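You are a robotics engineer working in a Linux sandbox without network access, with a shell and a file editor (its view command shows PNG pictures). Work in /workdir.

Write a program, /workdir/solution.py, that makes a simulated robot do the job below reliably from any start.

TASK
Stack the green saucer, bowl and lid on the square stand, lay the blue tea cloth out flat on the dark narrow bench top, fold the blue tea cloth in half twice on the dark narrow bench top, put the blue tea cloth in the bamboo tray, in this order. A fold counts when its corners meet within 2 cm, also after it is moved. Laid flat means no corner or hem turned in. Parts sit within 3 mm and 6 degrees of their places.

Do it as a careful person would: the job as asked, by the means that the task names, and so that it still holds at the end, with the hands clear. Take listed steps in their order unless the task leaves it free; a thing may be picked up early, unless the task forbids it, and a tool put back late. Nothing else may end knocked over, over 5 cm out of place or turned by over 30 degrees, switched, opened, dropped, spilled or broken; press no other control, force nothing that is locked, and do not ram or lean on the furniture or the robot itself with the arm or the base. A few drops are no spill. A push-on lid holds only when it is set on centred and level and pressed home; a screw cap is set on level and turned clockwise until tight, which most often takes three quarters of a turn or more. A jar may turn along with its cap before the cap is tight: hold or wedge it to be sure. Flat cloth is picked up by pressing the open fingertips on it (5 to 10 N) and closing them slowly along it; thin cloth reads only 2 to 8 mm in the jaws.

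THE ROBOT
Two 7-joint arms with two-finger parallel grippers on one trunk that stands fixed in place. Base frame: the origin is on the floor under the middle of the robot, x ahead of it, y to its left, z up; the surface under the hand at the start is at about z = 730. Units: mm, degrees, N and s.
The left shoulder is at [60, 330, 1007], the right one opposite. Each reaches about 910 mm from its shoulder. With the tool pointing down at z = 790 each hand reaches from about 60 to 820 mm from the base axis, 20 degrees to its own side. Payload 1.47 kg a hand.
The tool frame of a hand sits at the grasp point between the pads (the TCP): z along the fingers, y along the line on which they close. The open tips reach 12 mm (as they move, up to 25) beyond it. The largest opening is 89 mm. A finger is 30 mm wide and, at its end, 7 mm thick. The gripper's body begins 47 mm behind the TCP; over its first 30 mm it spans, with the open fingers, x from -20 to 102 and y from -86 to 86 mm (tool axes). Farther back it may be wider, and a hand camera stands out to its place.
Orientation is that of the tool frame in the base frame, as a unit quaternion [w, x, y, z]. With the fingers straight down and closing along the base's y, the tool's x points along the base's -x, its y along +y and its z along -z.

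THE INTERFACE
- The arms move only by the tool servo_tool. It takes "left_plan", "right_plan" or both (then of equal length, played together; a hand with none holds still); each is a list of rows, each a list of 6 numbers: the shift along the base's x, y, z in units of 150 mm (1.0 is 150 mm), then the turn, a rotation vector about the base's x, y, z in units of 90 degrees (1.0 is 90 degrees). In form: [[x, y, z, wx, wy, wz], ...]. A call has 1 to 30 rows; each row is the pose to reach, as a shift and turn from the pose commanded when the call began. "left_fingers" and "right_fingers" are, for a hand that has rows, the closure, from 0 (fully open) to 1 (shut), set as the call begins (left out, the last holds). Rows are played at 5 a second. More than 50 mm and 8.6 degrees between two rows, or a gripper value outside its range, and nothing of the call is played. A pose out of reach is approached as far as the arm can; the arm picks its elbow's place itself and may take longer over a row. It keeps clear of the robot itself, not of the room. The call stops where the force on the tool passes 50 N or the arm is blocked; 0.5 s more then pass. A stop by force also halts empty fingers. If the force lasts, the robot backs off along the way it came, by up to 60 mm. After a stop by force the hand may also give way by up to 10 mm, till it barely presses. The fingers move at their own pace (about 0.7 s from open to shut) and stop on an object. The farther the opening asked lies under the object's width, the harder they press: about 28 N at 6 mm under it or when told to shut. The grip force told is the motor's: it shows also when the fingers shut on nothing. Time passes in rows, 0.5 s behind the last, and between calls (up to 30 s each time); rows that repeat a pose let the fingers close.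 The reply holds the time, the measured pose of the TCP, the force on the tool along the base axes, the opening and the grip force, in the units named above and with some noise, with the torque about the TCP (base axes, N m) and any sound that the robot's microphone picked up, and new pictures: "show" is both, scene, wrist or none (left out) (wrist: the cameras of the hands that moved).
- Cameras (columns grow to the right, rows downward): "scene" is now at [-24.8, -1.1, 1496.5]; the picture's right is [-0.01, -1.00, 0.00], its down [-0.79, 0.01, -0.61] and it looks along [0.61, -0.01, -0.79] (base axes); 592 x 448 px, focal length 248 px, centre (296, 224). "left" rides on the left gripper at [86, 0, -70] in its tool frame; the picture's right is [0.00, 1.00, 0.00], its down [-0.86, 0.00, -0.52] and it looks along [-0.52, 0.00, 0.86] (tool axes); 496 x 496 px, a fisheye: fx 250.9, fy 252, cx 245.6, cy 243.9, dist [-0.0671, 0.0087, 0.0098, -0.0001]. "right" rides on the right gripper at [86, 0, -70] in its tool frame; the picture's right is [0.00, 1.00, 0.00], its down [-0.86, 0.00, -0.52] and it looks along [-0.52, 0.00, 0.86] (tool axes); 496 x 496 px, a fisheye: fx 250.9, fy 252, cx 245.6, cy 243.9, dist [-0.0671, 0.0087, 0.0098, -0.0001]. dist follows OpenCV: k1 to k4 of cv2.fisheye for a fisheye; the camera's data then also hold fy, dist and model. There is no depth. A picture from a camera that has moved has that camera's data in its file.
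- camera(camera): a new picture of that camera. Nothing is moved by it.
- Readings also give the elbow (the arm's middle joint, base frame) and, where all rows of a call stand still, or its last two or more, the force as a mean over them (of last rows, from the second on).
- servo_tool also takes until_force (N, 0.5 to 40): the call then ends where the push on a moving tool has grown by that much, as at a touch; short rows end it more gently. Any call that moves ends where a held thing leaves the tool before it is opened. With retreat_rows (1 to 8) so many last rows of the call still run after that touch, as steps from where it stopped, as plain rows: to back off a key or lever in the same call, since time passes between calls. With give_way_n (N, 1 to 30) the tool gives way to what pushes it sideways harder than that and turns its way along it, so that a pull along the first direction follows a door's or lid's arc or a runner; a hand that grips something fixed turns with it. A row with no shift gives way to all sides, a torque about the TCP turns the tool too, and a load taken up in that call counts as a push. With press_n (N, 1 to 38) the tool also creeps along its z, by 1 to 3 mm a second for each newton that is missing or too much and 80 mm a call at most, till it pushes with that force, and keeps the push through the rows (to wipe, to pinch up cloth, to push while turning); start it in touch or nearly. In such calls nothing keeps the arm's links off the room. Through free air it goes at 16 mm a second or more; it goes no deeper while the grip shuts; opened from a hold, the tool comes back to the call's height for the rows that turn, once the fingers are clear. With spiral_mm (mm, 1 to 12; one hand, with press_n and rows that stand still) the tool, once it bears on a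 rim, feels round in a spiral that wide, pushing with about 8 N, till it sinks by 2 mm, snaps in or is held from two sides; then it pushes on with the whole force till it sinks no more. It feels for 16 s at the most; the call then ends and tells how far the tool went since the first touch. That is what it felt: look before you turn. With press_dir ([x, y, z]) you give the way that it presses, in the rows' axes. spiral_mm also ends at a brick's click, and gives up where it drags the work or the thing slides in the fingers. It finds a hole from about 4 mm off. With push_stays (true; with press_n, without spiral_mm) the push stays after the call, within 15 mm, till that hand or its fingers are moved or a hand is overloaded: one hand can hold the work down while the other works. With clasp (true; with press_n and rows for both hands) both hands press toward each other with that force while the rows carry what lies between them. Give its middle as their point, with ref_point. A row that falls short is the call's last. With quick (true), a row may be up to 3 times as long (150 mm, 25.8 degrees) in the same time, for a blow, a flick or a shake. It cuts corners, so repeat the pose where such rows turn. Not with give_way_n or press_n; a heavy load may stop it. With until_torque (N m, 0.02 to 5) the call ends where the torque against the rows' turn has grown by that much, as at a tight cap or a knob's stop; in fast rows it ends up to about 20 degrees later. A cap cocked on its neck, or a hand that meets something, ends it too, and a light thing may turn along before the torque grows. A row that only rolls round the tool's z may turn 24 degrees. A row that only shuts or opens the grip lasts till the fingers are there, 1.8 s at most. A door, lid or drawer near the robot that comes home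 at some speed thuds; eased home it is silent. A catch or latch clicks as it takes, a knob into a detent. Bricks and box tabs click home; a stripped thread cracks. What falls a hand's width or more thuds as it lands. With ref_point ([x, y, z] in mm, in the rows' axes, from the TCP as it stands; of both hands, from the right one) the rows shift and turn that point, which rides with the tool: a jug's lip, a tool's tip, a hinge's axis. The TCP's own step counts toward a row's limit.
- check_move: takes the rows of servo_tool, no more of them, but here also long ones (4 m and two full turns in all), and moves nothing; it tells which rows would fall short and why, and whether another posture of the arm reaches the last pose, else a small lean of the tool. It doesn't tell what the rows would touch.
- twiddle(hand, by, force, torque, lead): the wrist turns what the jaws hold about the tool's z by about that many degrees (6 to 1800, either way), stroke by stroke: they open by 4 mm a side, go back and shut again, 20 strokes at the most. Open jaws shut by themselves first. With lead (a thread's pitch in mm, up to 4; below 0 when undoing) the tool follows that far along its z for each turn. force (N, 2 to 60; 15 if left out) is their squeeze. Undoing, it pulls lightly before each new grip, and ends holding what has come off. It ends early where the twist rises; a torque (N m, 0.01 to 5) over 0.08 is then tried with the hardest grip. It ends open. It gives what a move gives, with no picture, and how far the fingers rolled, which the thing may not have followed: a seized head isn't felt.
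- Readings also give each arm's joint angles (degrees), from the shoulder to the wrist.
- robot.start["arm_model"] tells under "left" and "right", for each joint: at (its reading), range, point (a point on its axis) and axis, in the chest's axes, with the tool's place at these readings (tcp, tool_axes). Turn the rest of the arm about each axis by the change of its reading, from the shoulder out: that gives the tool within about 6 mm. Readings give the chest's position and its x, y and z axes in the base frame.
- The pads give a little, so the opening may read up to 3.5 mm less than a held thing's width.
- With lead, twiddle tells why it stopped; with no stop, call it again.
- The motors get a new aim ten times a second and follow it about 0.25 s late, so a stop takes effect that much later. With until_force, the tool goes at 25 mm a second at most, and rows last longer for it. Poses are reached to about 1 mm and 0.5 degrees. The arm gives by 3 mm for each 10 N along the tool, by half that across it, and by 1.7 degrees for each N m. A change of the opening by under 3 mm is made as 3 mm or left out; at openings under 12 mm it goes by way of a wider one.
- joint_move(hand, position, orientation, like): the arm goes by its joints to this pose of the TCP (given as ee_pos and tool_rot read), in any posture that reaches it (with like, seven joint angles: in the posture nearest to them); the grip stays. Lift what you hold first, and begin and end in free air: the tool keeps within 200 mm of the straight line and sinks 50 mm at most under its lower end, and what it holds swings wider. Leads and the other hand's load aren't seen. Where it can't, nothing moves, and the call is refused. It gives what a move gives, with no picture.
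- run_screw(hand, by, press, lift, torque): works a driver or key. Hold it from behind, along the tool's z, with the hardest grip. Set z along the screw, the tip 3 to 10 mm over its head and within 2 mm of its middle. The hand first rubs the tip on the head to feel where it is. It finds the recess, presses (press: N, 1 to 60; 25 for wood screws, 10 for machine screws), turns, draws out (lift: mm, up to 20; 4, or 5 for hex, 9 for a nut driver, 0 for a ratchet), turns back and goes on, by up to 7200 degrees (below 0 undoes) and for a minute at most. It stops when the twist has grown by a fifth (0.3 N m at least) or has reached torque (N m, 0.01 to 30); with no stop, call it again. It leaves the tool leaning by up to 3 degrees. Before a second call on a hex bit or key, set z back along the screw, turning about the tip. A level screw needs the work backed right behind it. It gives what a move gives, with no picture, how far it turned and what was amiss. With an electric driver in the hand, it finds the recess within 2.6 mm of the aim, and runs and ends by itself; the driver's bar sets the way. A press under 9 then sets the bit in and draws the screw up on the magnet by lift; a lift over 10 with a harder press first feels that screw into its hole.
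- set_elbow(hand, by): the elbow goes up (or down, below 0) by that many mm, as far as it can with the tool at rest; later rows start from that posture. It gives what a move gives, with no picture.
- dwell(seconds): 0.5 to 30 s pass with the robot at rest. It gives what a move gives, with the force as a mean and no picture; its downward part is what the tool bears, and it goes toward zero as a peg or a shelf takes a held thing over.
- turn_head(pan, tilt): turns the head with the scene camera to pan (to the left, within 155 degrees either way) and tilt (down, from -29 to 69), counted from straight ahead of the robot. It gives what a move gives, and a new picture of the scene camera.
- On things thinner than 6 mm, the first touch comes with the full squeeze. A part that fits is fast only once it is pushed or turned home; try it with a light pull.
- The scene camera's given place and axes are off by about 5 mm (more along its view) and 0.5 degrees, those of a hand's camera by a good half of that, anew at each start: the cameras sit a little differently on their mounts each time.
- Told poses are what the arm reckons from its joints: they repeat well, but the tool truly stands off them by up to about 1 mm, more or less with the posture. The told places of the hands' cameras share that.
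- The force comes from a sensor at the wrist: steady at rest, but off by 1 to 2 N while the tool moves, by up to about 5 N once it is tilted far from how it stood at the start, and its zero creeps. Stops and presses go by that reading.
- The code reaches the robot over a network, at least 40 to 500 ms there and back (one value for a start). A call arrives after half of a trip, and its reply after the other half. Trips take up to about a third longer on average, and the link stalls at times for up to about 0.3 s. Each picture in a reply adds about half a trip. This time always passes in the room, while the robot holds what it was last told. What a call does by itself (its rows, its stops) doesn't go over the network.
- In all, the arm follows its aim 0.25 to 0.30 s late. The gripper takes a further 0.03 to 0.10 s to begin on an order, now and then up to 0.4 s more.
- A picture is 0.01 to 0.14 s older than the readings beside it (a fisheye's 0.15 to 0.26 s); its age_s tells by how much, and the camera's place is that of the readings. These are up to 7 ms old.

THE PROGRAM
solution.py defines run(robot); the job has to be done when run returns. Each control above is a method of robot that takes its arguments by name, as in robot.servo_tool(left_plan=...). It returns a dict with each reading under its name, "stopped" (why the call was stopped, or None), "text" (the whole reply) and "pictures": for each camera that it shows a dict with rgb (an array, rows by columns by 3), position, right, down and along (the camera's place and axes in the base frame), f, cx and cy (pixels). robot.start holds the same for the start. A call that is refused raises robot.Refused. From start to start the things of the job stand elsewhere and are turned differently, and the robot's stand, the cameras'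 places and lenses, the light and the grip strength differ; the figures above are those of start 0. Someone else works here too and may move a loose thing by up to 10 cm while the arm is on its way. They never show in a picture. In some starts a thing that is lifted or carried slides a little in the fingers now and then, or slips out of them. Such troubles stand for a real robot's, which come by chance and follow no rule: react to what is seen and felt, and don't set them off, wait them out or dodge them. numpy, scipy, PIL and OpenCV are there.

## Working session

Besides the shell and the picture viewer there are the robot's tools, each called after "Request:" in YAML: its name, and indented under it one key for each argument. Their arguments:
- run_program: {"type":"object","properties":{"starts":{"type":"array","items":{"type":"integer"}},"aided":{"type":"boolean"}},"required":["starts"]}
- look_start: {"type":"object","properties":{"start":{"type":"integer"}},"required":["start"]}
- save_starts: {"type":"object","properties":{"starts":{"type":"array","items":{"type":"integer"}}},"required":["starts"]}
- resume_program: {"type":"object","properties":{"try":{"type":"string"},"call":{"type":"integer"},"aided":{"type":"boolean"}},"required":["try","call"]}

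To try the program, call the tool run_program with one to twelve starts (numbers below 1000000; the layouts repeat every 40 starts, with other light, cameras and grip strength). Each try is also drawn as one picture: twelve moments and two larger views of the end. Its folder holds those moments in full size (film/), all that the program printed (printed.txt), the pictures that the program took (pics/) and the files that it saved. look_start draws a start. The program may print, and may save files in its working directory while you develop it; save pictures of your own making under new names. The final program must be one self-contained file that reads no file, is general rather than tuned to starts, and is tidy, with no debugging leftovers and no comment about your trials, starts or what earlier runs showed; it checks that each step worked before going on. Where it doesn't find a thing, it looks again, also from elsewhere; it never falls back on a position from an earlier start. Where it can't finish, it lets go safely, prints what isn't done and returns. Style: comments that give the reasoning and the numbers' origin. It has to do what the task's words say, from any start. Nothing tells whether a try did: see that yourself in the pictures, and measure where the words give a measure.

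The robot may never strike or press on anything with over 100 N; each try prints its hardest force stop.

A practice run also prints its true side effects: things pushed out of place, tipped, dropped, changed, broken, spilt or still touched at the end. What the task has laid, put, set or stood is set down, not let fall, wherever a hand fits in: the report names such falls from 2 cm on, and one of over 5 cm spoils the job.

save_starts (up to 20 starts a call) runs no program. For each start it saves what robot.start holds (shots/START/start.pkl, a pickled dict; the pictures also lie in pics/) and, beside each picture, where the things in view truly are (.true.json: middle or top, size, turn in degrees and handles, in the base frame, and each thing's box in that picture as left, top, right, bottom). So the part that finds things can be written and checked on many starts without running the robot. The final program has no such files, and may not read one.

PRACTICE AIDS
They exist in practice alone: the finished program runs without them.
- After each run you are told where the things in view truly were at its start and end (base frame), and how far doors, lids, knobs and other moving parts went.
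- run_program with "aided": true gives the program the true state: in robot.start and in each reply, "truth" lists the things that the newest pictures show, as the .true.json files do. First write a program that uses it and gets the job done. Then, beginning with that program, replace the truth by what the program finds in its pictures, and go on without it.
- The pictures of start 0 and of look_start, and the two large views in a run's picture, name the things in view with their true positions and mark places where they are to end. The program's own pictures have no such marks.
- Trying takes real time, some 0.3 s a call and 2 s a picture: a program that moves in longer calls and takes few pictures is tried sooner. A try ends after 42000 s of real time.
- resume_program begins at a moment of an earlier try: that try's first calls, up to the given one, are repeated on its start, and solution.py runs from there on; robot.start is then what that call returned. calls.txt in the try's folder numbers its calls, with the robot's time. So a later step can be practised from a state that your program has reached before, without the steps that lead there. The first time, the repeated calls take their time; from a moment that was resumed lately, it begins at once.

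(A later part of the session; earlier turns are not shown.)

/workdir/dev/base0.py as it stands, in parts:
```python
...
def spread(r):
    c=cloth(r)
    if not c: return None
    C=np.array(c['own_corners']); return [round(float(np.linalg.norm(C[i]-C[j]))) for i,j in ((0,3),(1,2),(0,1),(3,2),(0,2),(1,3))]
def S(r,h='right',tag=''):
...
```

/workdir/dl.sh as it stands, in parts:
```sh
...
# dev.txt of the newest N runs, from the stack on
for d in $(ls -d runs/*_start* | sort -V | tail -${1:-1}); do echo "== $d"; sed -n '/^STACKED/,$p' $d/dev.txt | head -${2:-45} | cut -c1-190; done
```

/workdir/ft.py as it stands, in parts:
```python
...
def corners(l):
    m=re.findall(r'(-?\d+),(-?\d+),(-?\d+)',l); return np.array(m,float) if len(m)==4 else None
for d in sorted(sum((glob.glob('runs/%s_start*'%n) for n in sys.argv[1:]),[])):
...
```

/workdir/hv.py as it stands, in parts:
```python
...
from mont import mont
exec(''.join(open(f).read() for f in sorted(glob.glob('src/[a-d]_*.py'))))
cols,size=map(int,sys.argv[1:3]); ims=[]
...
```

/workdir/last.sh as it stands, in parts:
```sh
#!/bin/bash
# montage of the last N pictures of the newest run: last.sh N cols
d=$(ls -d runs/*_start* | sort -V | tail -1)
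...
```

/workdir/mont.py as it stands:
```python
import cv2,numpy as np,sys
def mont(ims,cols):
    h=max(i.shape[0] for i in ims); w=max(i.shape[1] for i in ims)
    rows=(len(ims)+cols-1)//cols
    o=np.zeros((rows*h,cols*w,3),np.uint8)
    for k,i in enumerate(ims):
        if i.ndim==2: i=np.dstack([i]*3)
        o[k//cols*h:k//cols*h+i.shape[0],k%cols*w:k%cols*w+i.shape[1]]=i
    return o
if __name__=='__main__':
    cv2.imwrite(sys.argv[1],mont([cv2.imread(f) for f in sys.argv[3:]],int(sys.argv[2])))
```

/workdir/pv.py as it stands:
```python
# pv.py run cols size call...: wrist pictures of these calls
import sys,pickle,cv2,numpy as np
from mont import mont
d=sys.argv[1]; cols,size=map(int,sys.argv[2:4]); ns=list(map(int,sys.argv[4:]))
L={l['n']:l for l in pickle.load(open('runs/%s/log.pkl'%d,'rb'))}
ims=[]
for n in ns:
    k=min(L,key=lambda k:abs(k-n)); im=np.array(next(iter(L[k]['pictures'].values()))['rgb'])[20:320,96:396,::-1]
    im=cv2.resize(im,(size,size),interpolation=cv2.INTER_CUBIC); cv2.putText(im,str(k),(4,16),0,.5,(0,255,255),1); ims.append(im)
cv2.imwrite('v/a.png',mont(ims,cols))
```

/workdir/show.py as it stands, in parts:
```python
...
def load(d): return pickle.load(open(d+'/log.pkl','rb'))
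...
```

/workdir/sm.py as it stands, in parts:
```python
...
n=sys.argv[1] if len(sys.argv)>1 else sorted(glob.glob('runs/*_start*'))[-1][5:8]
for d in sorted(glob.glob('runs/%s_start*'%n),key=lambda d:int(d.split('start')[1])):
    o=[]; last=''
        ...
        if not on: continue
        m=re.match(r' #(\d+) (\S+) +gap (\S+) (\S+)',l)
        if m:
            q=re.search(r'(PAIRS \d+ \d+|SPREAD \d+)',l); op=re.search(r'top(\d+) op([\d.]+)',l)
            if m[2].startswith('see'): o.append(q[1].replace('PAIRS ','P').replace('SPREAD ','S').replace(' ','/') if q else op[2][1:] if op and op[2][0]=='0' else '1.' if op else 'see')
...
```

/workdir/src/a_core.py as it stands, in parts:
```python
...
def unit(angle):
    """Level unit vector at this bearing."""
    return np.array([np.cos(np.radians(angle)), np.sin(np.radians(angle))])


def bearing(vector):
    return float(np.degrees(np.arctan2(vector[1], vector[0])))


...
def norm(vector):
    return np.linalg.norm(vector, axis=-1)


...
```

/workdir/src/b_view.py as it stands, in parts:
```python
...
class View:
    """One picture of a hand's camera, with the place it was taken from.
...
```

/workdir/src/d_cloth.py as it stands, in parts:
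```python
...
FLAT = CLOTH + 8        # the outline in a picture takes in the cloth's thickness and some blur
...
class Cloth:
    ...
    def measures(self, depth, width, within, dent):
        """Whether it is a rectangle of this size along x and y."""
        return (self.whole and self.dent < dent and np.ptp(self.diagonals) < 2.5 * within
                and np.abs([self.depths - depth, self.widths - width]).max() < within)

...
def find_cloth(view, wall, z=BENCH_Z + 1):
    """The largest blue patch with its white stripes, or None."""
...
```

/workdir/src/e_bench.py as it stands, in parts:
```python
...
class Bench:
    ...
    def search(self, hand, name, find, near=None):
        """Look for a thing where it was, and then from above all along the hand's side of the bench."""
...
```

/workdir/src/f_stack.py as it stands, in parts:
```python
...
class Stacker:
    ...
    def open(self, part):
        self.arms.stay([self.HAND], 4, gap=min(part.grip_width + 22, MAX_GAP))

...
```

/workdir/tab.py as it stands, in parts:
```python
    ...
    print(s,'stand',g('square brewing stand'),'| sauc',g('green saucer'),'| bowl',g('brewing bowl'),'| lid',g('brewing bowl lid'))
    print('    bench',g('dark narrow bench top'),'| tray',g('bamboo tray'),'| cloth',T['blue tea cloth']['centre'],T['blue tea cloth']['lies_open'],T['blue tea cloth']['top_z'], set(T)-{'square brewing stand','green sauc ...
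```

```bash
cd /workdir && cat > rc.py <<'E'
# rc.py runs...: corner heights of open cloths, by own corner index, and which face is up
import sys,glob,re,numpy as np
def corners(l):
    m=re.findall(r'(-?\d+),(-?\d+),(-?\d+)',l); return np.array(m,float) if len(m)==4 else None
for d in sorted(sum((glob.glob('runs/%s_start*'%n) for n in sys.argv[1:]),[]),key=lambda d:(int(d.split('start')[1])%40,d)):
    try: L=open(d+'/dev.txt').read().split('\n')
    except: continue
    o=[]; any_=False
    for l in L:
        if l.startswith('  take'): o.append('LAY')
        if l.startswith('   heights'): o.append('h')
        m=re.match(r' #(\d+) (\S+)',l); C=corners(l)
        if not m or C is None or m[2]!='see': continue
        op=float(re.search(r'op([\d.]+)',l)[1])
        if op<.9: continue
        a=np.cross(C[1]-C[0],C[2]-C[1])[2]
        s=('+' if a>0 else '-')+''.join('%d:%d%s'%(i,C[i,2],'N' if C[i,0]<C[:,0].mean() else 'F') for i in range(4) if C[i,2]>4)
        any_|=C[:,2].max()>6
        o.append(s)
    if any_: print(d[5:].replace('_start',':'),' '.join(o))
E
python3 rc.py 06? 07? 080 | cut -c1-330
```

```text
060:0 -1:23N -1:12N
063:0 -1:23N +1:15F -1:9N2:8F3:11F
080:0 - - - LAY -1:24N LAY -1:16N -1:13N -1:12N h -1:12N -1:11N h -1:10N h -1:13F -1:12N -0:14F -0:13F +0:13F1:7N2:6F3:6F
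062:1 - -0:12N1:8N + + +3:6F -1:7N2:6N -1:5N2:5N
074:1 - - - LAY + LAY - - - LAY -0:8F LAY -1:27F3:20N LAY +1:18N LAY +1:13N LAY +0:13N1:9F2:19F LAY -0:9F1:10N LAY +2:21F3:12F +2:7F3:16F -2:9F3:21F LAY +0:8N3:27F LAY -0:5N3:18N LAY +2:5N3:8N LAY -0:7F1:12N3:17F -0:10F1:10N3:14F -0:18F3:12F LAY -2:6F3:14N -2:7N3:13F LAY -0:10F1:8N LAY -0:22F3:10F -0:11F3:10F LAY -1:8F2:5F3:12N 
076:1 - - - LAY + LAY +2:33F LAY +0:11F1:12N +0:16F1:12F LAY +0:8F1:13F2:9N LAY +1:13F
080:41 - - - LAY - - - h + + -0:7F3:12F
062:2 - - - +2:13F3:11F - -2:13N3:16N
067:2 - - - LAY - - LAY - LAY - - - - - - - - - - - h - - - +2:13F3:12F +2:13F3:12F +0:7N1:6F2:16F3:16F
080:2 - - - LAY - - - h + + -3:6F -3:6F -0:7F1:6F2:6N3:11N
074:83 - - - LAY +1:16N LAY +0:5N LAY +0:11F + +0:5F LAY + LAY + LAY - LAY +3:5N LAY +1:12F2:8F3:9N +1:15N2:8F3:9N LAY + LAY + +1:6F2:9N +1:7F LAY +0:6N LAY -1:20F -1:16F - LAY -0:18N1:23F2:16F3:31F -0:18N1:22F2:10F3:12N -0:18N1:22F2:10F3:11N -0:12F1:19F2:20N3:17N -0:9F1:23F2:27N3:34N -0:9F1:24F2:22N3:28N LAY - LAY -0:13N1:13N2:
076:3 - - - LAY -1:10N -1:11N -1:11N -1:11N -1:10N -1:10N h +1:9F +1:10F +1:10F + + + + + +
080:43 - - - LAY -1:12N LAY -1:10N h +1:11F +1:11N -0:17F -0:16N +0:14F1:6F2:6N3:6N
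062:4 - + LAY + LAY +0:14N LAY +2:18F LAY +2:16F LAY +2:12F LAY + LAY -1:12N2:11F -2:13F +0:8F3:8N
076:4 - - -0:8N LAY - LAY - - h - + +2:9N3:9F +2:9N3:9N +0:6F1:6N2:16N3:16F
068:125 - - - LAY -0:7N -0:6N LAY -0:5N -0:6N -0:5N - h LAY -0:5N
068:165 - - - LAY -0:8N -0:17N -0:18N -0:18N -0:18N -0:18N -0:18N -0:18N -0:12N -0:10N h LAY -
068:5 - -0:10N -0:7N LAY -0:8N -0:8N -0:8N -0:8N -0:8N -0:8N -0:8N -0:8N -0:8N -0:8N -0:8N -0:8N -0:8N -0:8N -0:8N -0:8N -0:8N -0:8N -0:8N -0:8N -0:8N -0:8N -0:8N -0:8N -0:8N -0:8N -0:8N
068:85 - - - LAY - - - - - - - - - -3:18F -3:18F - LAY - - - - - - - - - - h LAY -
073:45 - - - LAY - LAY - LAY -0:6F - h - - h - - - - - - -0:6F1:8N2:8F3:6F
074:45 - - - LAY + LAY +1:15N3:7F +1:14F3:21F -1:15F +1:12F LAY +1:6F -1:11N -1:11N LAY -1:12F -1:12F -1:11F LAY +1:11F3:8F +1:11N3:9F +1:11N +1:17N +1:18N LAY -0:6F1:14F3:12N -0:6F1:14F3:9N -0:5F1:13F3:12N -0:5F1:13F3:10N h -0:5F1:19F3:10N -0:5F1:14F3:10N -0:5F1:13F3:9N LAY -0:7N LAY -0:6N1:14F
076:5 - - - LAY - - - - h + + - + - -0:7F1:7F2:6F3:8N
062:6 -2:43F +0:14N2:6F -0:6N +0:18N +0:27N +0:26N1:6N
064:6 -2:43F
065:46 -2:43F
065:6 -2:43F +2:8N
066:6 -2:43F -2:42F
067:6 -2:43F -0:7N -0:7N LAY -0:11N LAY -0:17N LAY -0:15N LAY -0:14N LAY -0:13N LAY -0:12N LAY -0:15N3:8F -0:15N3:9F -0:15N3:11F -0:15N3:11F -0:16N3:11F h -0:8N3:11F -0:7N3:11F h +0:13F +0:13N -3:14N -3:13N +0:8F1:9N2:7N3:21F
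080:6 -2:43F -0:8N -0:7N LAY -0:5N3:19N LAY -1:9F3:19N -1:8F3:19N -1:5F3:19N -3:9N -3:9N -3:9N LAY -3:9N -3:9N -3:9N LAY -0:6F3:9N -0:5F3:9N -0:6F3:9N
062:7 -2:43F -2:30F -2:12F +0:7F2:19N +0:8F2:16N +0:12F
064:7 -2:43F
065:47 -2:43F -2:19F
065:7 -2:43F +3:24F
066:7 -2:43F
067:7 -2:43F -2:11F -2:10F LAY - - - LAY -2:7F LAY -2:15F3:18N -2:20F3:17N LAY -2:10F3:15N LAY -3:14N -3:14N -3:13N -3:13N -3:13N h +3:13N +3:13F +1:5N2:6N +1:5F2:6F +0:6N1:9F2:13F3:10N
076:7 -2:43F -2:34F -2:5F LAY -2:12F LAY -1:9N -1:9N -1:9N -1:9N h +1:8F +1:8N +0:9N1:5N +0:9N1:5N +0:8N1:7N2:6F3:15F +0:8N1:7N2:6F3:10F +0:9N1:7N2:6F3:6F +0:9N1:7N2:6F3:6N +0:9N1:7N2:6F3:6F +0:9N1:7N2:6F3:6F +0:9N1:7N2:6F3:6F +0:9N1:7N2:6F3:6F
062:8 -0:5N2:51F -0:18N2:7F3:6F -0:9N - -0:9F1:14N2:7F -0:9F1:13N +1:40F2:21F3:39N
064:8 -0:5N2:51F
065:48 -0:5N2:51F -0:5N
065:8 -0:5N2:51F +3:20N
066:8 -0:5N2:51F -
067:8 -0:5N2:51F -2:46F -2:7F3:5F LAY - - LAY - - - - - - - - - - - LAY - LAY - LAY - -3:5F - - - h +0:5N +0:5N -3:9F
076:8 -0:5N2:51F -2:31F -2:8F LAY -2:7F -2:12F LAY - - h + + +0:5N +0:5F + +0:9N1:8N2:6F3:6N
072:89 - - - LAY - - -3:8N LAY -3:8N LAY - LAY -3:8N -3:8N LAY -3:7N
072:9 - - - LAY - LAY - LAY - LAY - LAY -3:11N LAY -3:9N LAY -3:10N
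073:49 - - - LAY - LAY - - - - - - h - + - + + - -0:6F1:7F2:6F3:8F
074:49 - - - LAY - LAY - - h + + + + -0:7N1:8N - -0:11F1:11N2:6F3:6F
080:9 - - - LAY - - - - h - - + + + -0:7F1:7N2:6F3:8N
068:10 - - - LAY -1:19N LAY - - LAY - - - - - - - - - - - - - - - - - - - - - - - -
068:50 - - - LAY -1:18N LAY - LAY - -1:10N -1:10N -1:10N -1:10N -1:10N -1:10N -1:10N - -1:10N -1:10N -1:10N -1:10N -1:10N -1:10N -1:10N - LAY - LAY - - LAY - LAY - LAY - - LAY - LAY
068:90 - - - LAY - LAY - LAY - - - - - - - - - - - - - - - - - - - LAY - LAY -3:12N -3:12N -3:12N -3:12N -3:12N
076:10 - - - LAY - LAY - - h -0:5N - - -2:5N -2:5N -0:9F1:8F2:10N3:10N
070:11 - - - LAY - - LAY -0:7F LAY -0:9F LAY -0:9F LAY -0:16N -0:15N -0:15N h -0:10N -0:11N h
080:11 - - - LAY - - - - - - - - - LAY - - - - h +0:7N3:7F +0:7N3:7N +0:7N3:7N - - +0:8F1:7F2:6F3:10N
064:12 -2:30F
065:12 -2:30F +
065:52 -2:30F -
066:12 -2:30F -
067:12 -2:30F -2:27F - LAY -0:5N -0:5N LAY -0:13N LAY -0:7N LAY -0:6N LAY -0:6N LAY -0:6N LAY -0:6F -0:7F LAY - -0:5F - - - h +
080:12 -2:30F -2:23F -2:14F -0:8N2:15N -2:14N LAY -0:11F -0:11F h + + +0:10N +0:10N +0:10N +0:15N1:10F2:6F3:6F +0:15N1:10F2:6F3:6F +0:15N1:10F2:6F3:6N +0:15N1:10F2:6F3:6N +0:15N1:10F2:6F3:6F +0:15N1:10F2:6F3:6F +0:15N1:10F2:6F3:6N
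076:14 -2:7F -2:5F - LAY - LAY - h + - + + + + + + +
080:54 -2:7F - - LAY - LAY - h - - + + +0:6F1:6N2:7F3:9N +0:6F1:6N2:7F3:9N +0:6F1:6N2:7F3:9N +0:6F1:6N2:7F3:9N +0:6F1:6N2:8F3:9N
073:95 - -2:6F - LAY - LAY - - - h - - - + + + +0:7F1:6N2:10N3:9N
074:95 - - - LAY - LAY - - - - - - h - - + + +0:6F1:6N2:11N3:10N
069:56 - - - LAY -0:6F2:11F3:10N -0:5F2:13F3:10N LAY -1:21N3:23N -1:15N3:23N LAY -0:12F1:13N3:9N -0:6F1:13N3:9N
076:17 - - - LAY - - LAY - h + + +2:5F +2:5N +0:6F1:5N2:12N3:11F
073:98 - - - LAY - - h - - + + + -0:6F1:6N2:6N3:7F
074:98 - - - LAY - - h + + - - -0:7F1:7N2:6F3:8N
070:139 - - - LAY - - - -2:7F -2:5F -2:6F h LAY -
070:19 - - - LAY - - - - - h LAY -0:23N
072:19 - - - LAY -0:14N - LAY - LAY -0:6F2:6N LAY - LAY -
073:19 - - - LAY - - h + + - - - -0:10F1:25N2:24N3:12F -0:10F1:30N2:27N3:12F
074:19 - - - LAY -0:26N - - - h + + + + +0:8N1:7F2:6F3:9N
076:21 - -3:5F - LAY - LAY - - h + - - +2:5F +2:5N +0:6F1:5N2:10N3:9F
073:23 - -1:19N -1:18N LAY -2:19F LAY
071:65 - - - LAY - LAY -2:8N -2:9N h LAY -
073:105 - - - LAY -1:6N LAY - - - - h - - -0:13F1:12F -0:11F1:10F -0:12N1:10N -0:16F1:16F2:6F3:6N
074:105 - - - LAY -2:10F LAY -2:6N - h - - -0:15N1:13N -0:15N1:14N -0:19N1:18N2:7F3:9F
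073:66 - - - LAY - - LAY - h - - + + + +0:7N1:6F2:9F3:8N
074:66 - - - LAY - LAY - - h - - + + +0:6F1:6N2:9N3:7F
062:27 - - - +1:25N +1:24N +1:22N +1:16F
080:27 - - - LAY - LAY - - - - h - - - - LAY - - h - + -0:5N -0:5F -0:5F +0:8N1:6N2:6F3:6N
074:28 - - LAY +2:8F LAY +0:11F +0:6F + LAY + LAY + LAY + LAY +0:5F LAY + LAY + LAY -0:22N LAY - LAY - LAY -0:13N3:11F LAY +0:5N2:9F +2:12F3:17F +0:5N2:12F3:17F +0:20F2:12F3:14N +3:21N LAY -0:8F2:15F -0:9N2:14F -0:11N2:16F LAY - LAY -2:20F -2:12F3:10F LAY +1:28N LAY +0:6F1:29N +0:9F1:26N
076:28 - - LAY - - - h + + - - + -0:7N1:6F2:6F3:7N
062:32 - - LAY -0:7N1:14N2:5F -0:7N1:13N2:6F +0:7F1:18N -0:8N1:22F2:9F -1:22F LAY - LAY +1:6F2:20N +0:40F2:26F
080:32 - - - LAY - - h - + + + + +0:7F1:7F2:6F3:8N
076:35 - - - LAY -1:13N -1:13N -1:12N h -1:10N h -1:10N h -1:10N h -1:10N LAY -1:9N -1:9N -1:9N h -1:9N h -1:9N h -1:9N h +1:11F -1:11N +0:10N +0:10F +0:10F -0:13F1:6F2:6F3:6N
080:35 - - - LAY -1:11N LAY -1:6F h - + - - - -0:6F1:6N2:10N3:9F
064:38 -2:13F
```

```bash
cd /workdir && cat dev/p2.py; for r in 077 078 079; do echo == $r; cut -c1-200 runs/${r}_start3/dev.txt | head -40; done; python3 - <<'E'
import json,glob
for s in (1,3,14):
    f=glob.glob('shots/%d/pics/*scene*.true.json'%s)[0]
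    t=json.load(open(f)); t=t.get('things',t) if isinstance(t,dict) else t
    for x in t:
        if any(k in x['name'] for k in('bench','tray','stand')): print(s,{k:v for k,v in x.items() if k!='box'})
E
```

```text
def run(robot):
    robot,B=quick_survey(robot); A=B.arms; e=B.edge; wide=86; hand='right'; B.park('left'); print('edge',e)
    for yaw,y,wide in((-90,-15,86),(-270,-15,86),(-270,45,86),(-270,45,50),(-270,45,0)):
        B.park(hand)
        near=np.array([e,y])
        at=lambda along,z,lean,gap=0: pad_pose(near+along*unit(0),z,gap,0,lean,yaw)
        t=B.travel(hand,at(30,60,0,wide),z=820,gap=wide); print(yaw,y,wide)
        for lean in (14,20,24,28):
            xs=np.arange(20,-60,-3.); r=[]
            for z in (60,30,15,8,3,-2,-7,-14,-22):
                txt=robot.check_move(**{hand+'_plan':A._plan(hand,[at(20,z,lean,wide)]+[at(a,z,lean,wide) for a in xs])})['text']
                m=re.findall(r'row (\d+)',txt); r.append('%d:'%z+('-' if not m else '%.0f'%xs[max(int(m[0])-2,0)]))
            print('  lean',lean,*r)
import re
== 077
edge 199 offset {'left': array([ 1.2, -0.1,  2.1]), 'right': array([0. , 0.8, 1.5])} calls 24
   [69] right hand out of reach, approached as far as the arm can: row 1
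== 078
edge 199 offset {'left': array([ 1.1, -0.4,  1.8]), 'right': array([0.1, 0.8, 1.5])} calls 24
== 079
edge 199 offset {'left': array([ 1.1, -0.5,  2. ]), 'right': array([0. , 1. , 1.4])} calls 24
1 {'name': 'square brewing stand', 'centre': [482.0, 231.0, 737.0], 'size': [120.0, 120.0, 14.0], 'yaw': -56.0, 'tilt': 0, 'foot_top_z': [730.0, 744.0]}
1 {'name': 'dark narrow bench top', 'top': [424.0, -265.0, 730.0], 'size': [1450.0, 428.0], 'yaw': -90.0}
1 {'name': 'cloth tray', 'top': [400.0, -255.0, 735.0], 'size': [180.0, 180.0], 'yaw': -90.0}
1 {'name': 'bamboo tray', 'centre': [400.0, -255.0, 739.0], 'size': [190.0, 190.0, 18.0], 'yaw': -90.0, 'tilt': 0, 'foot_top_z': [730.0, 748.0]}
3 {'name': 'square brewing stand', 'centre': [500.0, 213.0, 737.0], 'size': [120.0, 120.0, 14.0], 'yaw': 87.0, 'tilt': 0, 'foot_top_z': [730.0, 744.0]}
3 {'name': 'dark narrow bench top', 'top': [424.0, -265.0, 730.0], 'size': [1450.0, 428.0], 'yaw': -90.0}
3 {'name': 'cloth tray', 'top': [400.0, -255.0, 735.0], 'size': [180.0, 180.0], 'yaw': -90.0}
3 {'name': 'bamboo tray', 'centre': [400.0, -255.0, 739.0], 'size': [190.0, 190.0, 18.0], 'yaw': -90.0, 'tilt': 0, 'foot_top_z': [730.0, 748.0]}
14 {'name': 'square brewing stand', 'centre': [450.0, 235.0, 737.0], 'size': [120.0, 120.0, 14.0], 'yaw': 70.0, 'tilt': 0, 'foot_top_z': [730.0, 744.0]}
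14 {'name': 'dark narrow bench top', 'top': [424.0, -265.0, 730.0], 'size': [1450.0, 428.0], 'yaw': -90.0}
14 {'name': 'cloth tray', 'top': [400.0, -255.0, 735.0], 'size': [180.0, 180.0], 'yaw': -90.0}
14 {'name': 'bamboo tray', 'centre': [400.0, -255.0, 739.0], 'size': [190.0, 190.0, 18.0], 'yaw': -90.0, 'tilt': 0, 'foot_top_z': [730.0, 748.0]}
```

View /workdir/runs/080_start41/film.png

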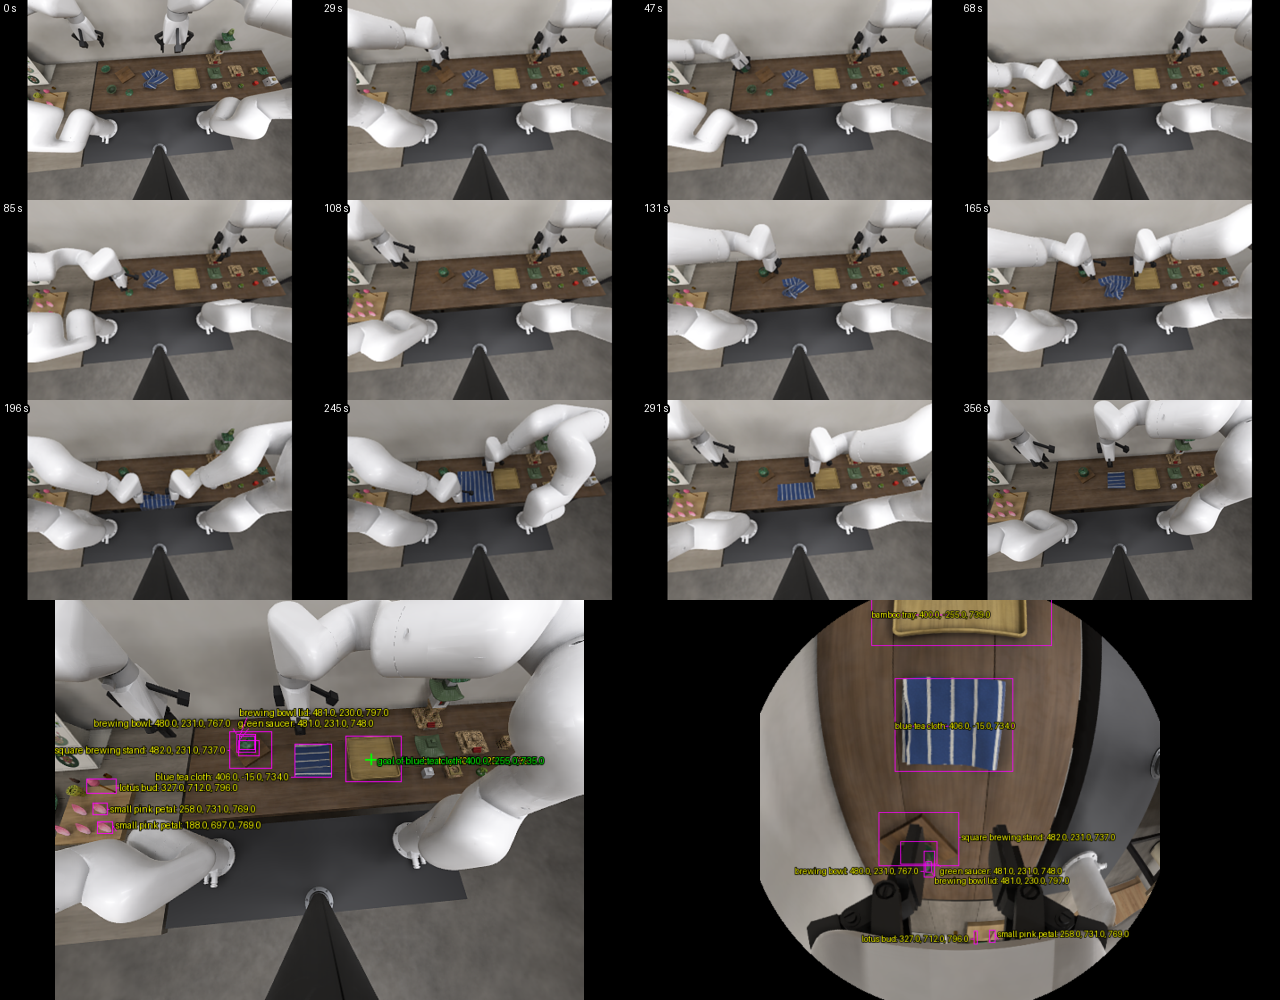

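```bash
cd /workdir && cat runs/079_start3/printed.txt; sed -n '/drawn/,$p' runs/076_start35/dev.txt | cut -c1-170 | head -40;  python3 pv.py 080_start41 3 330 187 && cp v/a.png v/b1.png && python3 pv.py 080_start54 3 330 232 && cp v/a.png v/b2.png && python3 pv.py 080_start2 3 330 $(grep -m1 ' up1' runs/080_start2/dev.txt | sed 's/ #\([0-9]*\).*/\1/') && python3 -c "
import cv2,numpy as np
cv2.imwrite('v/a.png',np.hstack([cv2.imread('v/%s.png'%n)[:330,:330] for n in('b1','b2','a')]))"
```

```text
edge 199.0
-90 -15 86
  lean 14 60:- 30:- 15:-37 8:-25 3:-22 -2:-22 -7:-22 -14:-19 -22:-16
  lean 20 60:- 30:- 15:-34 8:-25 3:-22 -2:-19 -7:-19 -14:-16 -22:-10
  lean 24 60:- 30:- 15:-34 8:-22 3:-22 -2:-19 -7:-16 -14:-13 -22:-1
  lean 28 60:- 30:- 15:-34 8:-22 3:-19 -2:-16 -7:-13 -14:-10 -22:11
-270 -15 86
  lean 14 60:- 30:- 15:- 8:-25 3:-22 -2:-22 -7:-19 -14:-19 -22:-16
  lean 20 60:- 30:- 15:-34 8:-22 3:-22 -2:-19 -7:-19 -14:-16 -22:-10
  lean 24 60:- 30:- 15:-34 8:-22 3:-19 -2:-19 -7:-16 -14:-13 -22:-1
  lean 28 60:- 30:- 15:-34 8:-22 3:-19 -2:-16 -7:-13 -14:-10 -22:11
-270 45 86
  lean 14 60:- 30:- 15:-37 8:-25 3:-22 -2:-22 -7:-19 -14:-19 -22:-16
  lean 20 60:- 30:- 15:-34 8:-22 3:-22 -2:-19 -7:-19 -14:-16 -22:-10
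  lean 24 60:- 30:- 15:-34 8:-22 3:-19 -2:-19 -7:-16 -14:-13 -22:-1
  lean 28 60:- 30:- 15:-34 8:-22 3:-19 -2:-16 -7:-13 -14:-10 -22:11
-270 45 50
  lean 14 60:- 30:- 15:-37 8:-25 3:-22 -2:-22 -7:-22 -14:-19 -22:-16
  lean 20 60:- 30:- 15:-34 8:-25 3:-22 -2:-19 -7:-19 -14:-16 -22:-10
  lean 24 60:-52 30:- 15:-34 8:-22 3:-22 -2:-19 -7:-16 -14:-13 -22:-1
  lean 28 60:-46 30:- 15:-34 8:-22 3:-19 -2:-16 -7:-13 -14:-10 -22:11
-270 45 0
  lean 14 60:-55 30:- 15:- 8:-25 3:-22 -2:-22 -7:-22 -14:-19 -22:-16
  lean 20 60:-49 30:- 15:- 8:-25 3:-22 -2:-19 -7:-19 -14:-16 -22:-10
  lean 24 60:-43 30:- 15:-37 8:-22 3:-22 -2:-19 -7:-16 -14:-13 -22:17
  lean 28 60:-37 30:- 15:-34 8:-22 3:-19 -2:-16 -7:-13 -14:-10 -22:20
 #335 drawn   gap 2.3 2.0 | 298,-92,1 298,-87,11 298,185,1 299,186,1 top25 op0.48 PAIRS 1 11 
 #341 see     gap 27.2 26.8 | 297,-92,1 298,-87,11 298,185,1 298,186,1 top11 op0.49 PAIRS 1 11 | d 143 141 w 282 279 dent 4.3
   over 95.2 yaw 0.8
 #350 see     gap 27.2 70.0 | 244,115,1 248,115,11 518,101,1 519,101,1 top11 op0.52 PAIRS 1 11 | d 271 267 w 142 140 dent 2.4
   over 13.0 yaw -3.1
 #358 up11    gap 27.2 86.0 | 247,114,8 252,114,12 518,101,1 519,101,1 top18 op0.50 PAIRS 1 6 lean 28
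 #365 shut    gap 27.2 2.3 | 251,114,12 254,114,15 518,101,1 519,101,1 top25 op0.49 PAIRS 1 4 
 #366 pinched gap 27.2 2.0 | 249,112,17 256,114,22 518,101,1 519,101,1 top32 op0.49 PAIRS 1 9 
 #367 over    gap 27.2 2.0 | 512,99,21 518,94,19 519,101,1 520,100,1 top28 op0.26 SPREAD 21.6 moved end 494.3 lean [-10.    0.5]
 #372 see     gap 27.2 40.0 | 517,100,10 521,99,2 518,101,1 520,100,1 top15 op0.26 SPREAD 9.5 | d 147 142 w 144 143 dent 5.7
   over -128.4 yaw -2.4
 #383 see     gap 27.2 70.0 | 365,-33,10 363,-37,2 366,-34,1 365,-36,1 top13 op0.26 SPREAD 9.5 | d 128 117 w 142 144 dent 4.7
   out of tray 228
   over 18.6 yaw -4.3
 #395 see     gap 27.2 70.0 | 370,-28,10 368,-32,2 370,-29,1 370,-31,1 top13 op0.27 SPREAD 9.5 | d 122 122 w 141 144 dent 4.9
   out of tray 224
   over 19.2 yaw 0.3
 #406 up19    gap 27.2 88.4 | 371,-28,10 369,-32,2 371,-29,1 371,-31,1 top23 op0.26 SPREAD 9.5 lean 28
 #413 shut    gap 27.2 7.6 | 369,-27,10 368,-31,2 370,-29,1 370,-30,1 top23 op0.26 SPREAD 9.5 
 #414 pinched gap 27.2 2.3 | 372,-27,10 370,-32,2 373,-29,1 372,-31,1 top38 op0.24 SPREAD 9.8 
 #415 hang    gap 27.2 2.3 | 339,-20,46 327,-17,45 321,-15,41 314,-12,40 top185 op0.08 SPREAD 26.9 
 #417 in      gap 27.2 2.3 | 511,-138,14 515,-141,6 515,-141,6 460,-136,6 top38 op0.25 SPREAD 55.2 
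 #422 see     gap 27.2 23.6 | 511,-138,13 516,-140,6 515,-141,6 460,-136,6 top32 op0.26 SPREAD 56.1 | d 144 135 w 141 138 dent 5.5
   out of tray -15
   pushed [-3.  2.] 67
 #439 END     gap 85.1 23.6 | 511,-138,13 516,-140,6 515,-141,6 460,-136,6 top32 op0.26 SPREAD 56.1 stack 1.0/0 1.0/0 1.0/0 real 1723Traceback (most recent call last):
  File "/workdir/pv.py", line 5, in <module>
    L={l['n']:l for l in pickle.load(open('runs/%s/log.pkl'%d,'rb'))}
                                     ~~~~^^^^^^^^^^^^^^^^^^^^^^^^^^
FileNotFoundError: [Errno 2] No such file or directory: 'runs/080_start54/log.pkl'
```

View /workdir/v/a.png

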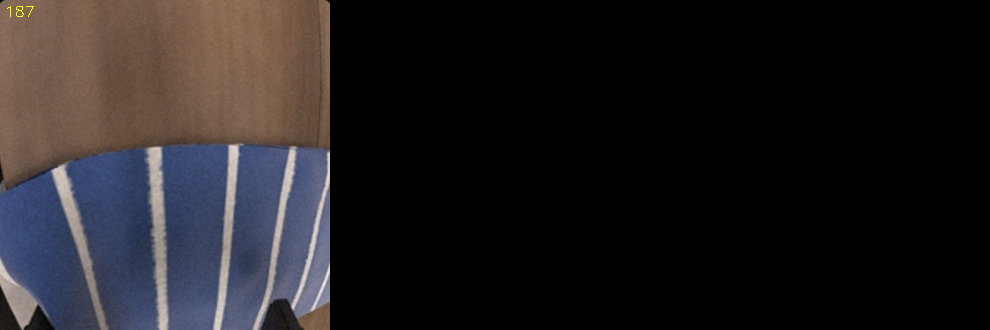

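```bash
cd /workdir && sed -n '/STACKED/,$p' runs/080_start6/dev.txt | grep -v 'pairs\|awkward\|pinched\|opened\|taut' | cut -c1-200 | tail -24; grep -A20 ' in  ' runs/080_start12/dev.txt | cut -c1-200 | head -8; ls runs/080_start*/log.pkl runs/076*/log.pkl
```

```text
 #97 see     gap 0.0 0.0 | 509,-9,7 425,119,1 691,119,1 589,-59,1 top55 op0.50 | d 291 226 w 100 230 dent 23.0
  take [446.  72. 177.  11.  -1.] [ 670.   68. -183.    7.    1.]
   x 3 lean 20
 #120 see     gap 48.1 47.6 | 427,161,5 690,117,3 697,-114,1 437,-99,19 top19 op0.93 L 267 231 261 261 D 385 333 | d 260 284 w 283 261 dent 16.7
  take [440. 111. 168.  11.  -2.] [ 648.   85. -204.    7.   -2.]
   x 3 lean 20
 #143 see     gap 47.6 47.6 | 679,140,3 697,-118,9 438,-166,1 426,93,19 top19 op0.95 L 259 264 260 258 D 390 344 | d 278 270 w 285 264 dent 11.6
  fetch [-14.  31.] -8
 #156 see     gap 47.6 54.3 | 681,154,3 676,-109,8 410,-123,1 428,137,19 top19 op0.95 L 263 266 261 254 D 388 349 | d 279 278 w 284 263 dent 11.2
 #169 see     gap 0.0 0.0 | 693,156,3 690,-110,5 419,-120,1 437,138,19 top19 op0.97 L 266 271 259 257 D 389 355 | d 278 280 w 282 268 dent 10.3
 #180 see     gap 0.0 0.0 | 690,162,3 696,-111,2 421,-120,1 435,142,9 top9 op1.00 L 273 275 262 256 D 390 364 | d 278 281 w 282 275 dent 10.8
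 #191 see     gap 0.0 0.0 | 691,163,3 696,-111,2 421,-120,1 435,142,9 top9 op1.00 L 274 275 262 257 D 391 364 | d 279 281 w 282 275 dent 10.7
 #202 see     gap 0.0 0.0 | 690,164,3 698,-111,2 421,-120,1 432,144,9 top9 op1.00 L 275 277 264 259 D 391 369 | d 279 282 w 282 278 dent 9.6
  take [675. -65. 175.   8.  -2.] [ 433.  -70. -177.    6.    0.]
   x 3 lean 20
 #226 see     gap 47.6 48.4 | 415,156,1 690,157,2 698,-112,1 435,-105,9 top9 op1.00 L 275 269 263 262 D 390 366 | d 279 280 w 281 275 dent 12.6
 #239 see     gap 0.0 0.0 | 415,156,1 690,159,3 696,-115,1 433,-107,9 top9 op1.00 L 275 274 263 264 D 390 370 | d 280 279 w 283 280 dent 11.0
 #250 see     gap 0.0 0.0 | 414,156,2 689,159,3 696,-116,1 433,-107,9 top9 op1.00 L 275 275 263 264 D 392 369 | d 280 280 w 283 281 dent 11.4
  take [432. 108. 176.  11.  -1.] [ 672.  109. -170.   13.    3.]
   x 3 lean 20
 #273 see     gap 48.4 48.1 | 686,155,6 693,-115,2 419,-128,1 426,134,9 top9 op0.98 L 270 274 262 261 D 389 365 | d 282 278 w 279 274 dent 9.6
 #285 see     gap 0.0 0.0 | 692,157,5 703,-115,2 428,-129,1 433,133,9 top9 op1.00 L 272 275 262 260 D 389 367 | d 282 281 w 278 276 dent 9.6
 #296 see     gap 0.0 0.0 | 690,158,6 704,-115,2 429,-130,1 430,134,9 top9 op1.00 L 273 275 264 261 D 389 370 | d 282 282 w 280 278 dent 9.6
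 #298 END     gap 40.0 40.0 | 690,158,6 704,-115,2 429,-130,1 430,134,9 top9 op1.00 L 273 275 264 261 D 389 370 stack 1.4/0 2.0/0 1.0/0 real 1276
 #289 in      gap 27.0 2.7 | 663,-203,15 667,-201,10 665,-191,6 665,-188,6 top41 op0.25 SPREAD 17.6 
 #294 see     gap 27.0 23.6 | 663,-202,15 667,-201,10 665,-191,6 665,-188,6 top19 op0.27 SPREAD 16.8 | d 143 138 w 139 149 dent 10.6
   out of tray -10
 #306 see     gap 27.0 69.5 | 664,-197,15 668,-196,10 666,-186,6 666,-184,6 top18 op0.27 SPREAD 15.9 | d 143 139 w 139 147 dent 10.4
   out of tray -15
 #318 see     gap 27.0 69.5 | 664,-197,15 668,-196,10 667,-186,6 666,-184,6 top18 op0.27 SPREAD 15.9 | d 142 140 w 139 148 dent 10.5
   out of tray -15
 #330 see     gap 27.0 69.5 | 664,-196,15 669,-196,10 667,-186,6 666,-183,6 top18 op0.26 SPREAD 15.9 | d 142 139 w 139 148 dent 10.4
runs/076_start1/log.pkl
runs/076_start10/log.pkl
runs/076_start14/log.pkl
runs/076_start17/log.pkl
runs/076_start21/log.pkl
runs/076_start28/log.pkl
runs/076_start4/log.pkl
runs/076_start5/log.pkl
runs/076_start8/log.pkl
runs/080_start41/log.pkl
runs/080_start43/log.pkl
runs/080_start6/log.pkl
```

```bash
cd /workdir && python3 hv.py 4 320 080:6:6:9:12:15 080:12:-1 080:0:-6:-1 080:43:-1 2>&1 | tail -3
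```

```text
    r,s,*ns=a.split(':'); L=[l for l in pickle.load(open('runs/%s_start%s/log.pkl'%(r,s),'rb')) if 'see' in l]
                                                    ~~~~^^^^^^^^^^^^^^^^^^^^^^^^^^^^^^^^^^^^^^
FileNotFoundError: [Errno 2] No such file or directory: 'runs/080_start12/log.pkl'
```

View /workdir/v/a.png

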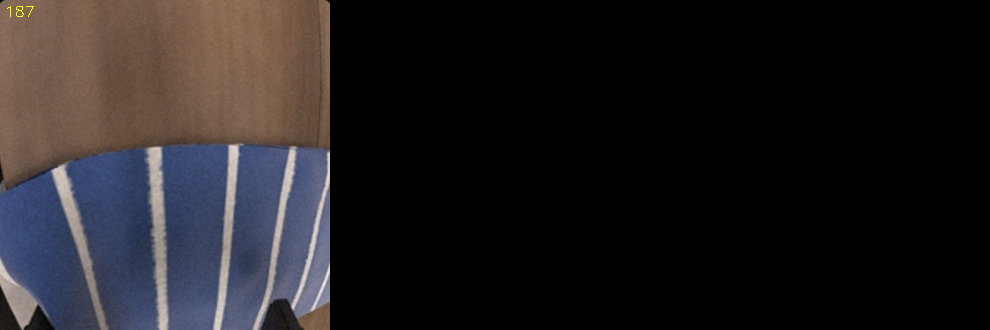

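```bash
cd /workdir && ls -la runs/080_start6/ runs/080_start12 | head -30; du -sh runs; df -h . | tail -1; python3 hv.py 4 320 080:6:9:12:15 080:43:-1 2>&1 | tail -3
```

```text
runs/080_start12:
total 1480
drwxr-xr-x   2 agent agent    4096 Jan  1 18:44 .
drwxr-xr-x 217 agent agent   12288 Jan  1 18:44 ..
-rw-r--r--   1 agent agent    8041 Jan  1  1970 calls.txt
-rw-r--r--   1 agent agent    6559 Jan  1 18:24 dev.txt
-rw-r--r--   1 agent agent 1172609 Jan  1  1970 film.png
-rw-r--r--   1 agent agent     111 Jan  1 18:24 printed.txt
-rw-r--r--   1 agent agent   99947 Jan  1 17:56 solution.py
-rw-r--r--   1 agent agent  197306 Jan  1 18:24 states.pkl

runs/080_start6/:
total 34748
drwxr-xr-x   2 agent agent     4096 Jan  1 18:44 .
drwxr-xr-x 217 agent agent    12288 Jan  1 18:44 ..
-rw-r--r--   1 agent agent     6494 Jan  1  1970 calls.txt
-rw-r--r--   1 agent agent     5158 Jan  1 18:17 dev.txt
-rw-r--r--   1 agent agent  1178915 Jan  1  1970 film.png
-rw-r--r--   1 agent agent 34101113 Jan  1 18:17 log.pkl
-rw-r--r--   1 agent agent      100 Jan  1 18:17 printed.txt
-rw-r--r--   1 agent agent    99947 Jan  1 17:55 solution.py
-rw-r--r--   1 agent agent   158029 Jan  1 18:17 states.pkl
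3.0G	runs
/dev/vda        252G  4.6G   77G   6% /
```

View /workdir/v/a.png

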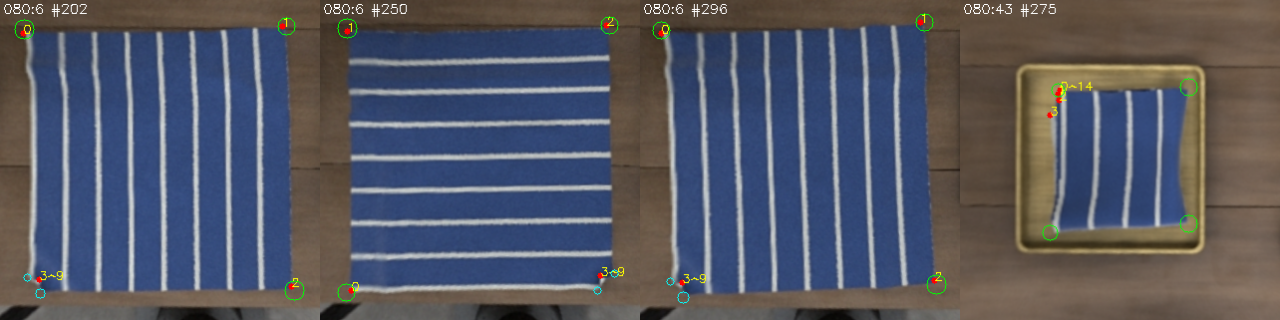

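```bash
cd /workdir && cat > cc.py <<'E'
# cc.py runs: for open cloths, each corner's true shortfall/height and the cut seen in the picture
import sys,pickle,cv2,numpy as np,glob
exec(''.join(open(f).read() for f in sorted(glob.glob('src/[a-d]_*.py'))))
R=[]
for f in sorted(sum((glob.glob('runs/%s_start*/log.pkl'%n) for n in sys.argv[1:]),[])):
    for l in pickle.load(open(f,'rb')):
        t=l['truth'].get('blue tea cloth')
        if 'see' not in l or not t or t['lies_open']<.96: continue
        v=View(next(iter(l['pictures'].values()))); v.place=v.place+l['offset']
        cl=find_cloth(v,l['truth']['dark narrow bench top']['top'][0]+222 if 'dark narrow bench top' in l['truth'] else v.place[0]+250)
        if not cl.measures(FLAT,FLAT,8,16): continue
        C=np.array(t['own_corners'],float)
        for i,c in enumerate(cl.corners):
            k=norm(C[:,:2]-c).argmin(); out=unit(bearing(c-cl.corners[i-2]))
            R.append((norm(cl.outline-c).min(),(c-C[k,:2])@out,C[k,2]-730,cl.dent,f[5:-8].replace('_start',':'),l['n'],i))
R.sort(key=lambda r:-r[0]); print(len(R))
seen=set()
for r in R:
    if (r[0]>5 or r[2]>7 or r[1]>9) and (r[4],r[6],round(r[0]/2)) not in seen: seen.add((r[4],r[6],round(r[0]/2))); print('cut %.1f short %.0f z %.0f dent %.1f %s #%d c%d'%r)
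a=np.array([r[:3] for r in R if r[2]<4]); print('flat corners: cut',np.percentile(a[:,0],[5,50,95,100]),'short',np.percentile(a[:,1],[5,50,95,100]))
E
python3 cc.py 06[78] 07? 080 | head -70
```

```text
516
cut 12.6 short 25 z 9 dent 12.6 080:6 #226 c0
cut 11.9 short 13 z 1 dent 11.9 068:170 #110 c2
cut 10.8 short 27 z 9 dent 10.8 080:6 #180 c3
cut 10.3 short 11 z 1 dent 10.3 068:170 #121 c2
cut 9.8 short 11 z 1 dent 9.8 073:105 #104 c0
cut 9.7 short 9 z 1 dent 9.7 074:66 #89 c2
cut 9.2 short 9 z 1 dent 9.2 072:19 #161 c3
cut 9.2 short 10 z 1 dent 9.2 068:210 #125 c2
cut 8.9 short 9 z 1 dent 8.9 068:170 #156 c2
cut 8.9 short 10 z 1 dent 8.9 068:210 #136 c2
cut 8.8 short 7 z 1 dent 8.8 074:66 #100 c2
cut 8.6 short 9 z 1 dent 8.6 072:49 #164 c2
cut 8.6 short 11 z 2 dent 8.6 076:10 #163 c2
cut 8.4 short 10 z 1 dent 8.4 080:41 #137 c3
cut 8.4 short 11 z 1 dent 8.4 071:105 #78 c3
cut 8.4 short 9 z 1 dent 8.4 074:45 #317 c0
cut 8.3 short 8 z 1 dent 8.3 072:19 #141 c3
cut 8.0 short 8 z 1 dent 8.0 070:51 #114 c2
cut 8.0 short 5 z 1 dent 8.0 074:49 #92 c2
cut 8.0 short 11 z 1 dent 8.0 068:170 #223 c3
cut 7.9 short 9 z 4 dent 7.9 068:85 #251 c2
cut 7.8 short 8 z 1 dent 7.8 072:129 #167 c3
cut 7.8 short 6 z 2 dent 7.8 076:4 #141 c2
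cut 7.7 short 10 z 1 dent 8.1 071:65 #88 c0
cut 7.6 short 9 z 3 dent 8.3 072:19 #141 c1
cut 7.6 short 9 z 1 dent 7.6 074:105 #106 c0
cut 7.6 short 8 z 3 dent 7.6 071:129 #88 c2
cut 7.4 short 10 z 1 dent 7.4 072:9 #157 c0
cut 7.3 short 6 z 1 dent 7.3 073:66 #99 c2
cut 7.2 short 8 z 1 dent 7.2 073:105 #116 c0
cut 7.1 short 9 z 1 dent 7.1 068:130 #118 c2
cut 7.0 short 8 z 1 dent 7.0 068:165 #139 c3
cut 7.0 short 6 z 1 dent 8.1 071:65 #88 c1
cut 6.8 short 6 z 1 dent 6.8 070:131 #104 c2
cut 6.7 short 10 z 1 dent 6.7 071:25 #123 c0
cut 6.7 short 10 z 1 dent 6.7 068:210 #262 c3
cut 6.6 short 7 z 1 dent 6.6 071:9 #112 c2
cut 6.5 short 10 z 1 dent 6.5 072:9 #177 c0
cut 6.5 short 5 z 1 dent 6.5 074:19 #88 c0
cut 6.5 short 7 z 1 dent 6.5 080:41 #148 c3
cut 6.5 short 7 z 2 dent 6.5 068:125 #134 c2
cut 6.5 short 7 z 1 dent 6.5 073:45 #122 c1
cut 6.5 short 7 z 1 dent 6.5 073:105 #127 c0
cut 6.4 short 8 z 2 dent 6.4 071:59 #80 c3
cut 6.4 short 8 z 1 dent 6.4 074:45 #328 c0
cut 6.3 short 6 z 1 dent 6.3 072:59 #133 c3
cut 6.2 short 7 z 2 dent 7.9 071:89 #130 c1
cut 6.2 short 7 z 1 dent 6.2 072:99 #109 c3
cut 6.2 short 5 z 1 dent 6.3 073:95 #100 c2
cut 6.1 short 9 z 2 dent 6.1 072:59 #113 c0
cut 6.1 short 7 z 2 dent 6.1 070:139 #109 c3
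cut 6.0 short 6 z 1 dent 9.7 074:66 #89 c0
cut 6.0 short 6 z 1 dent 6.0 074:49 #103 c2
cut 6.0 short 9 z 1 dent 6.0 067:12 #291 c0
cut 6.0 short 3 z 1 dent 6.3 073:95 #100 c3
cut 5.9 short 6 z 1 dent 6.2 072:99 #109 c0
cut 5.9 short 9 z 1 dent 5.9 071:139 #130 c0
cut 5.9 short 6 z 1 dent 5.9 073:64 #76 c3
cut 5.9 short 5 z 1 dent 8.0 068:170 #223 c2
cut 5.9 short 4 z 1 dent 5.9 073:98 #78 c2
cut 5.9 short 7 z 1 dent 8.3 072:19 #141 c0
cut 5.8 short 6 z 1 dent 9.2 068:210 #125 c1
cut 5.8 short 8 z 1 dent 7.4 071:65 #100 c0
cut 5.8 short 5 z 1 dent 11.9 068:170 #110 c1
cut 5.8 short 4 z 1 dent 5.8 072:49 #112 c1
cut 5.8 short 4 z 1 dent 9.2 072:19 #161 c2
cut 5.7 short 7 z 2 dent 5.7 071:129 #99 c2
cut 5.7 short 5 z 1 dent 7.9 071:105 #102 c0
cut 5.7 short 4 z 1 dent 7.9 071:105 #102 c1
```

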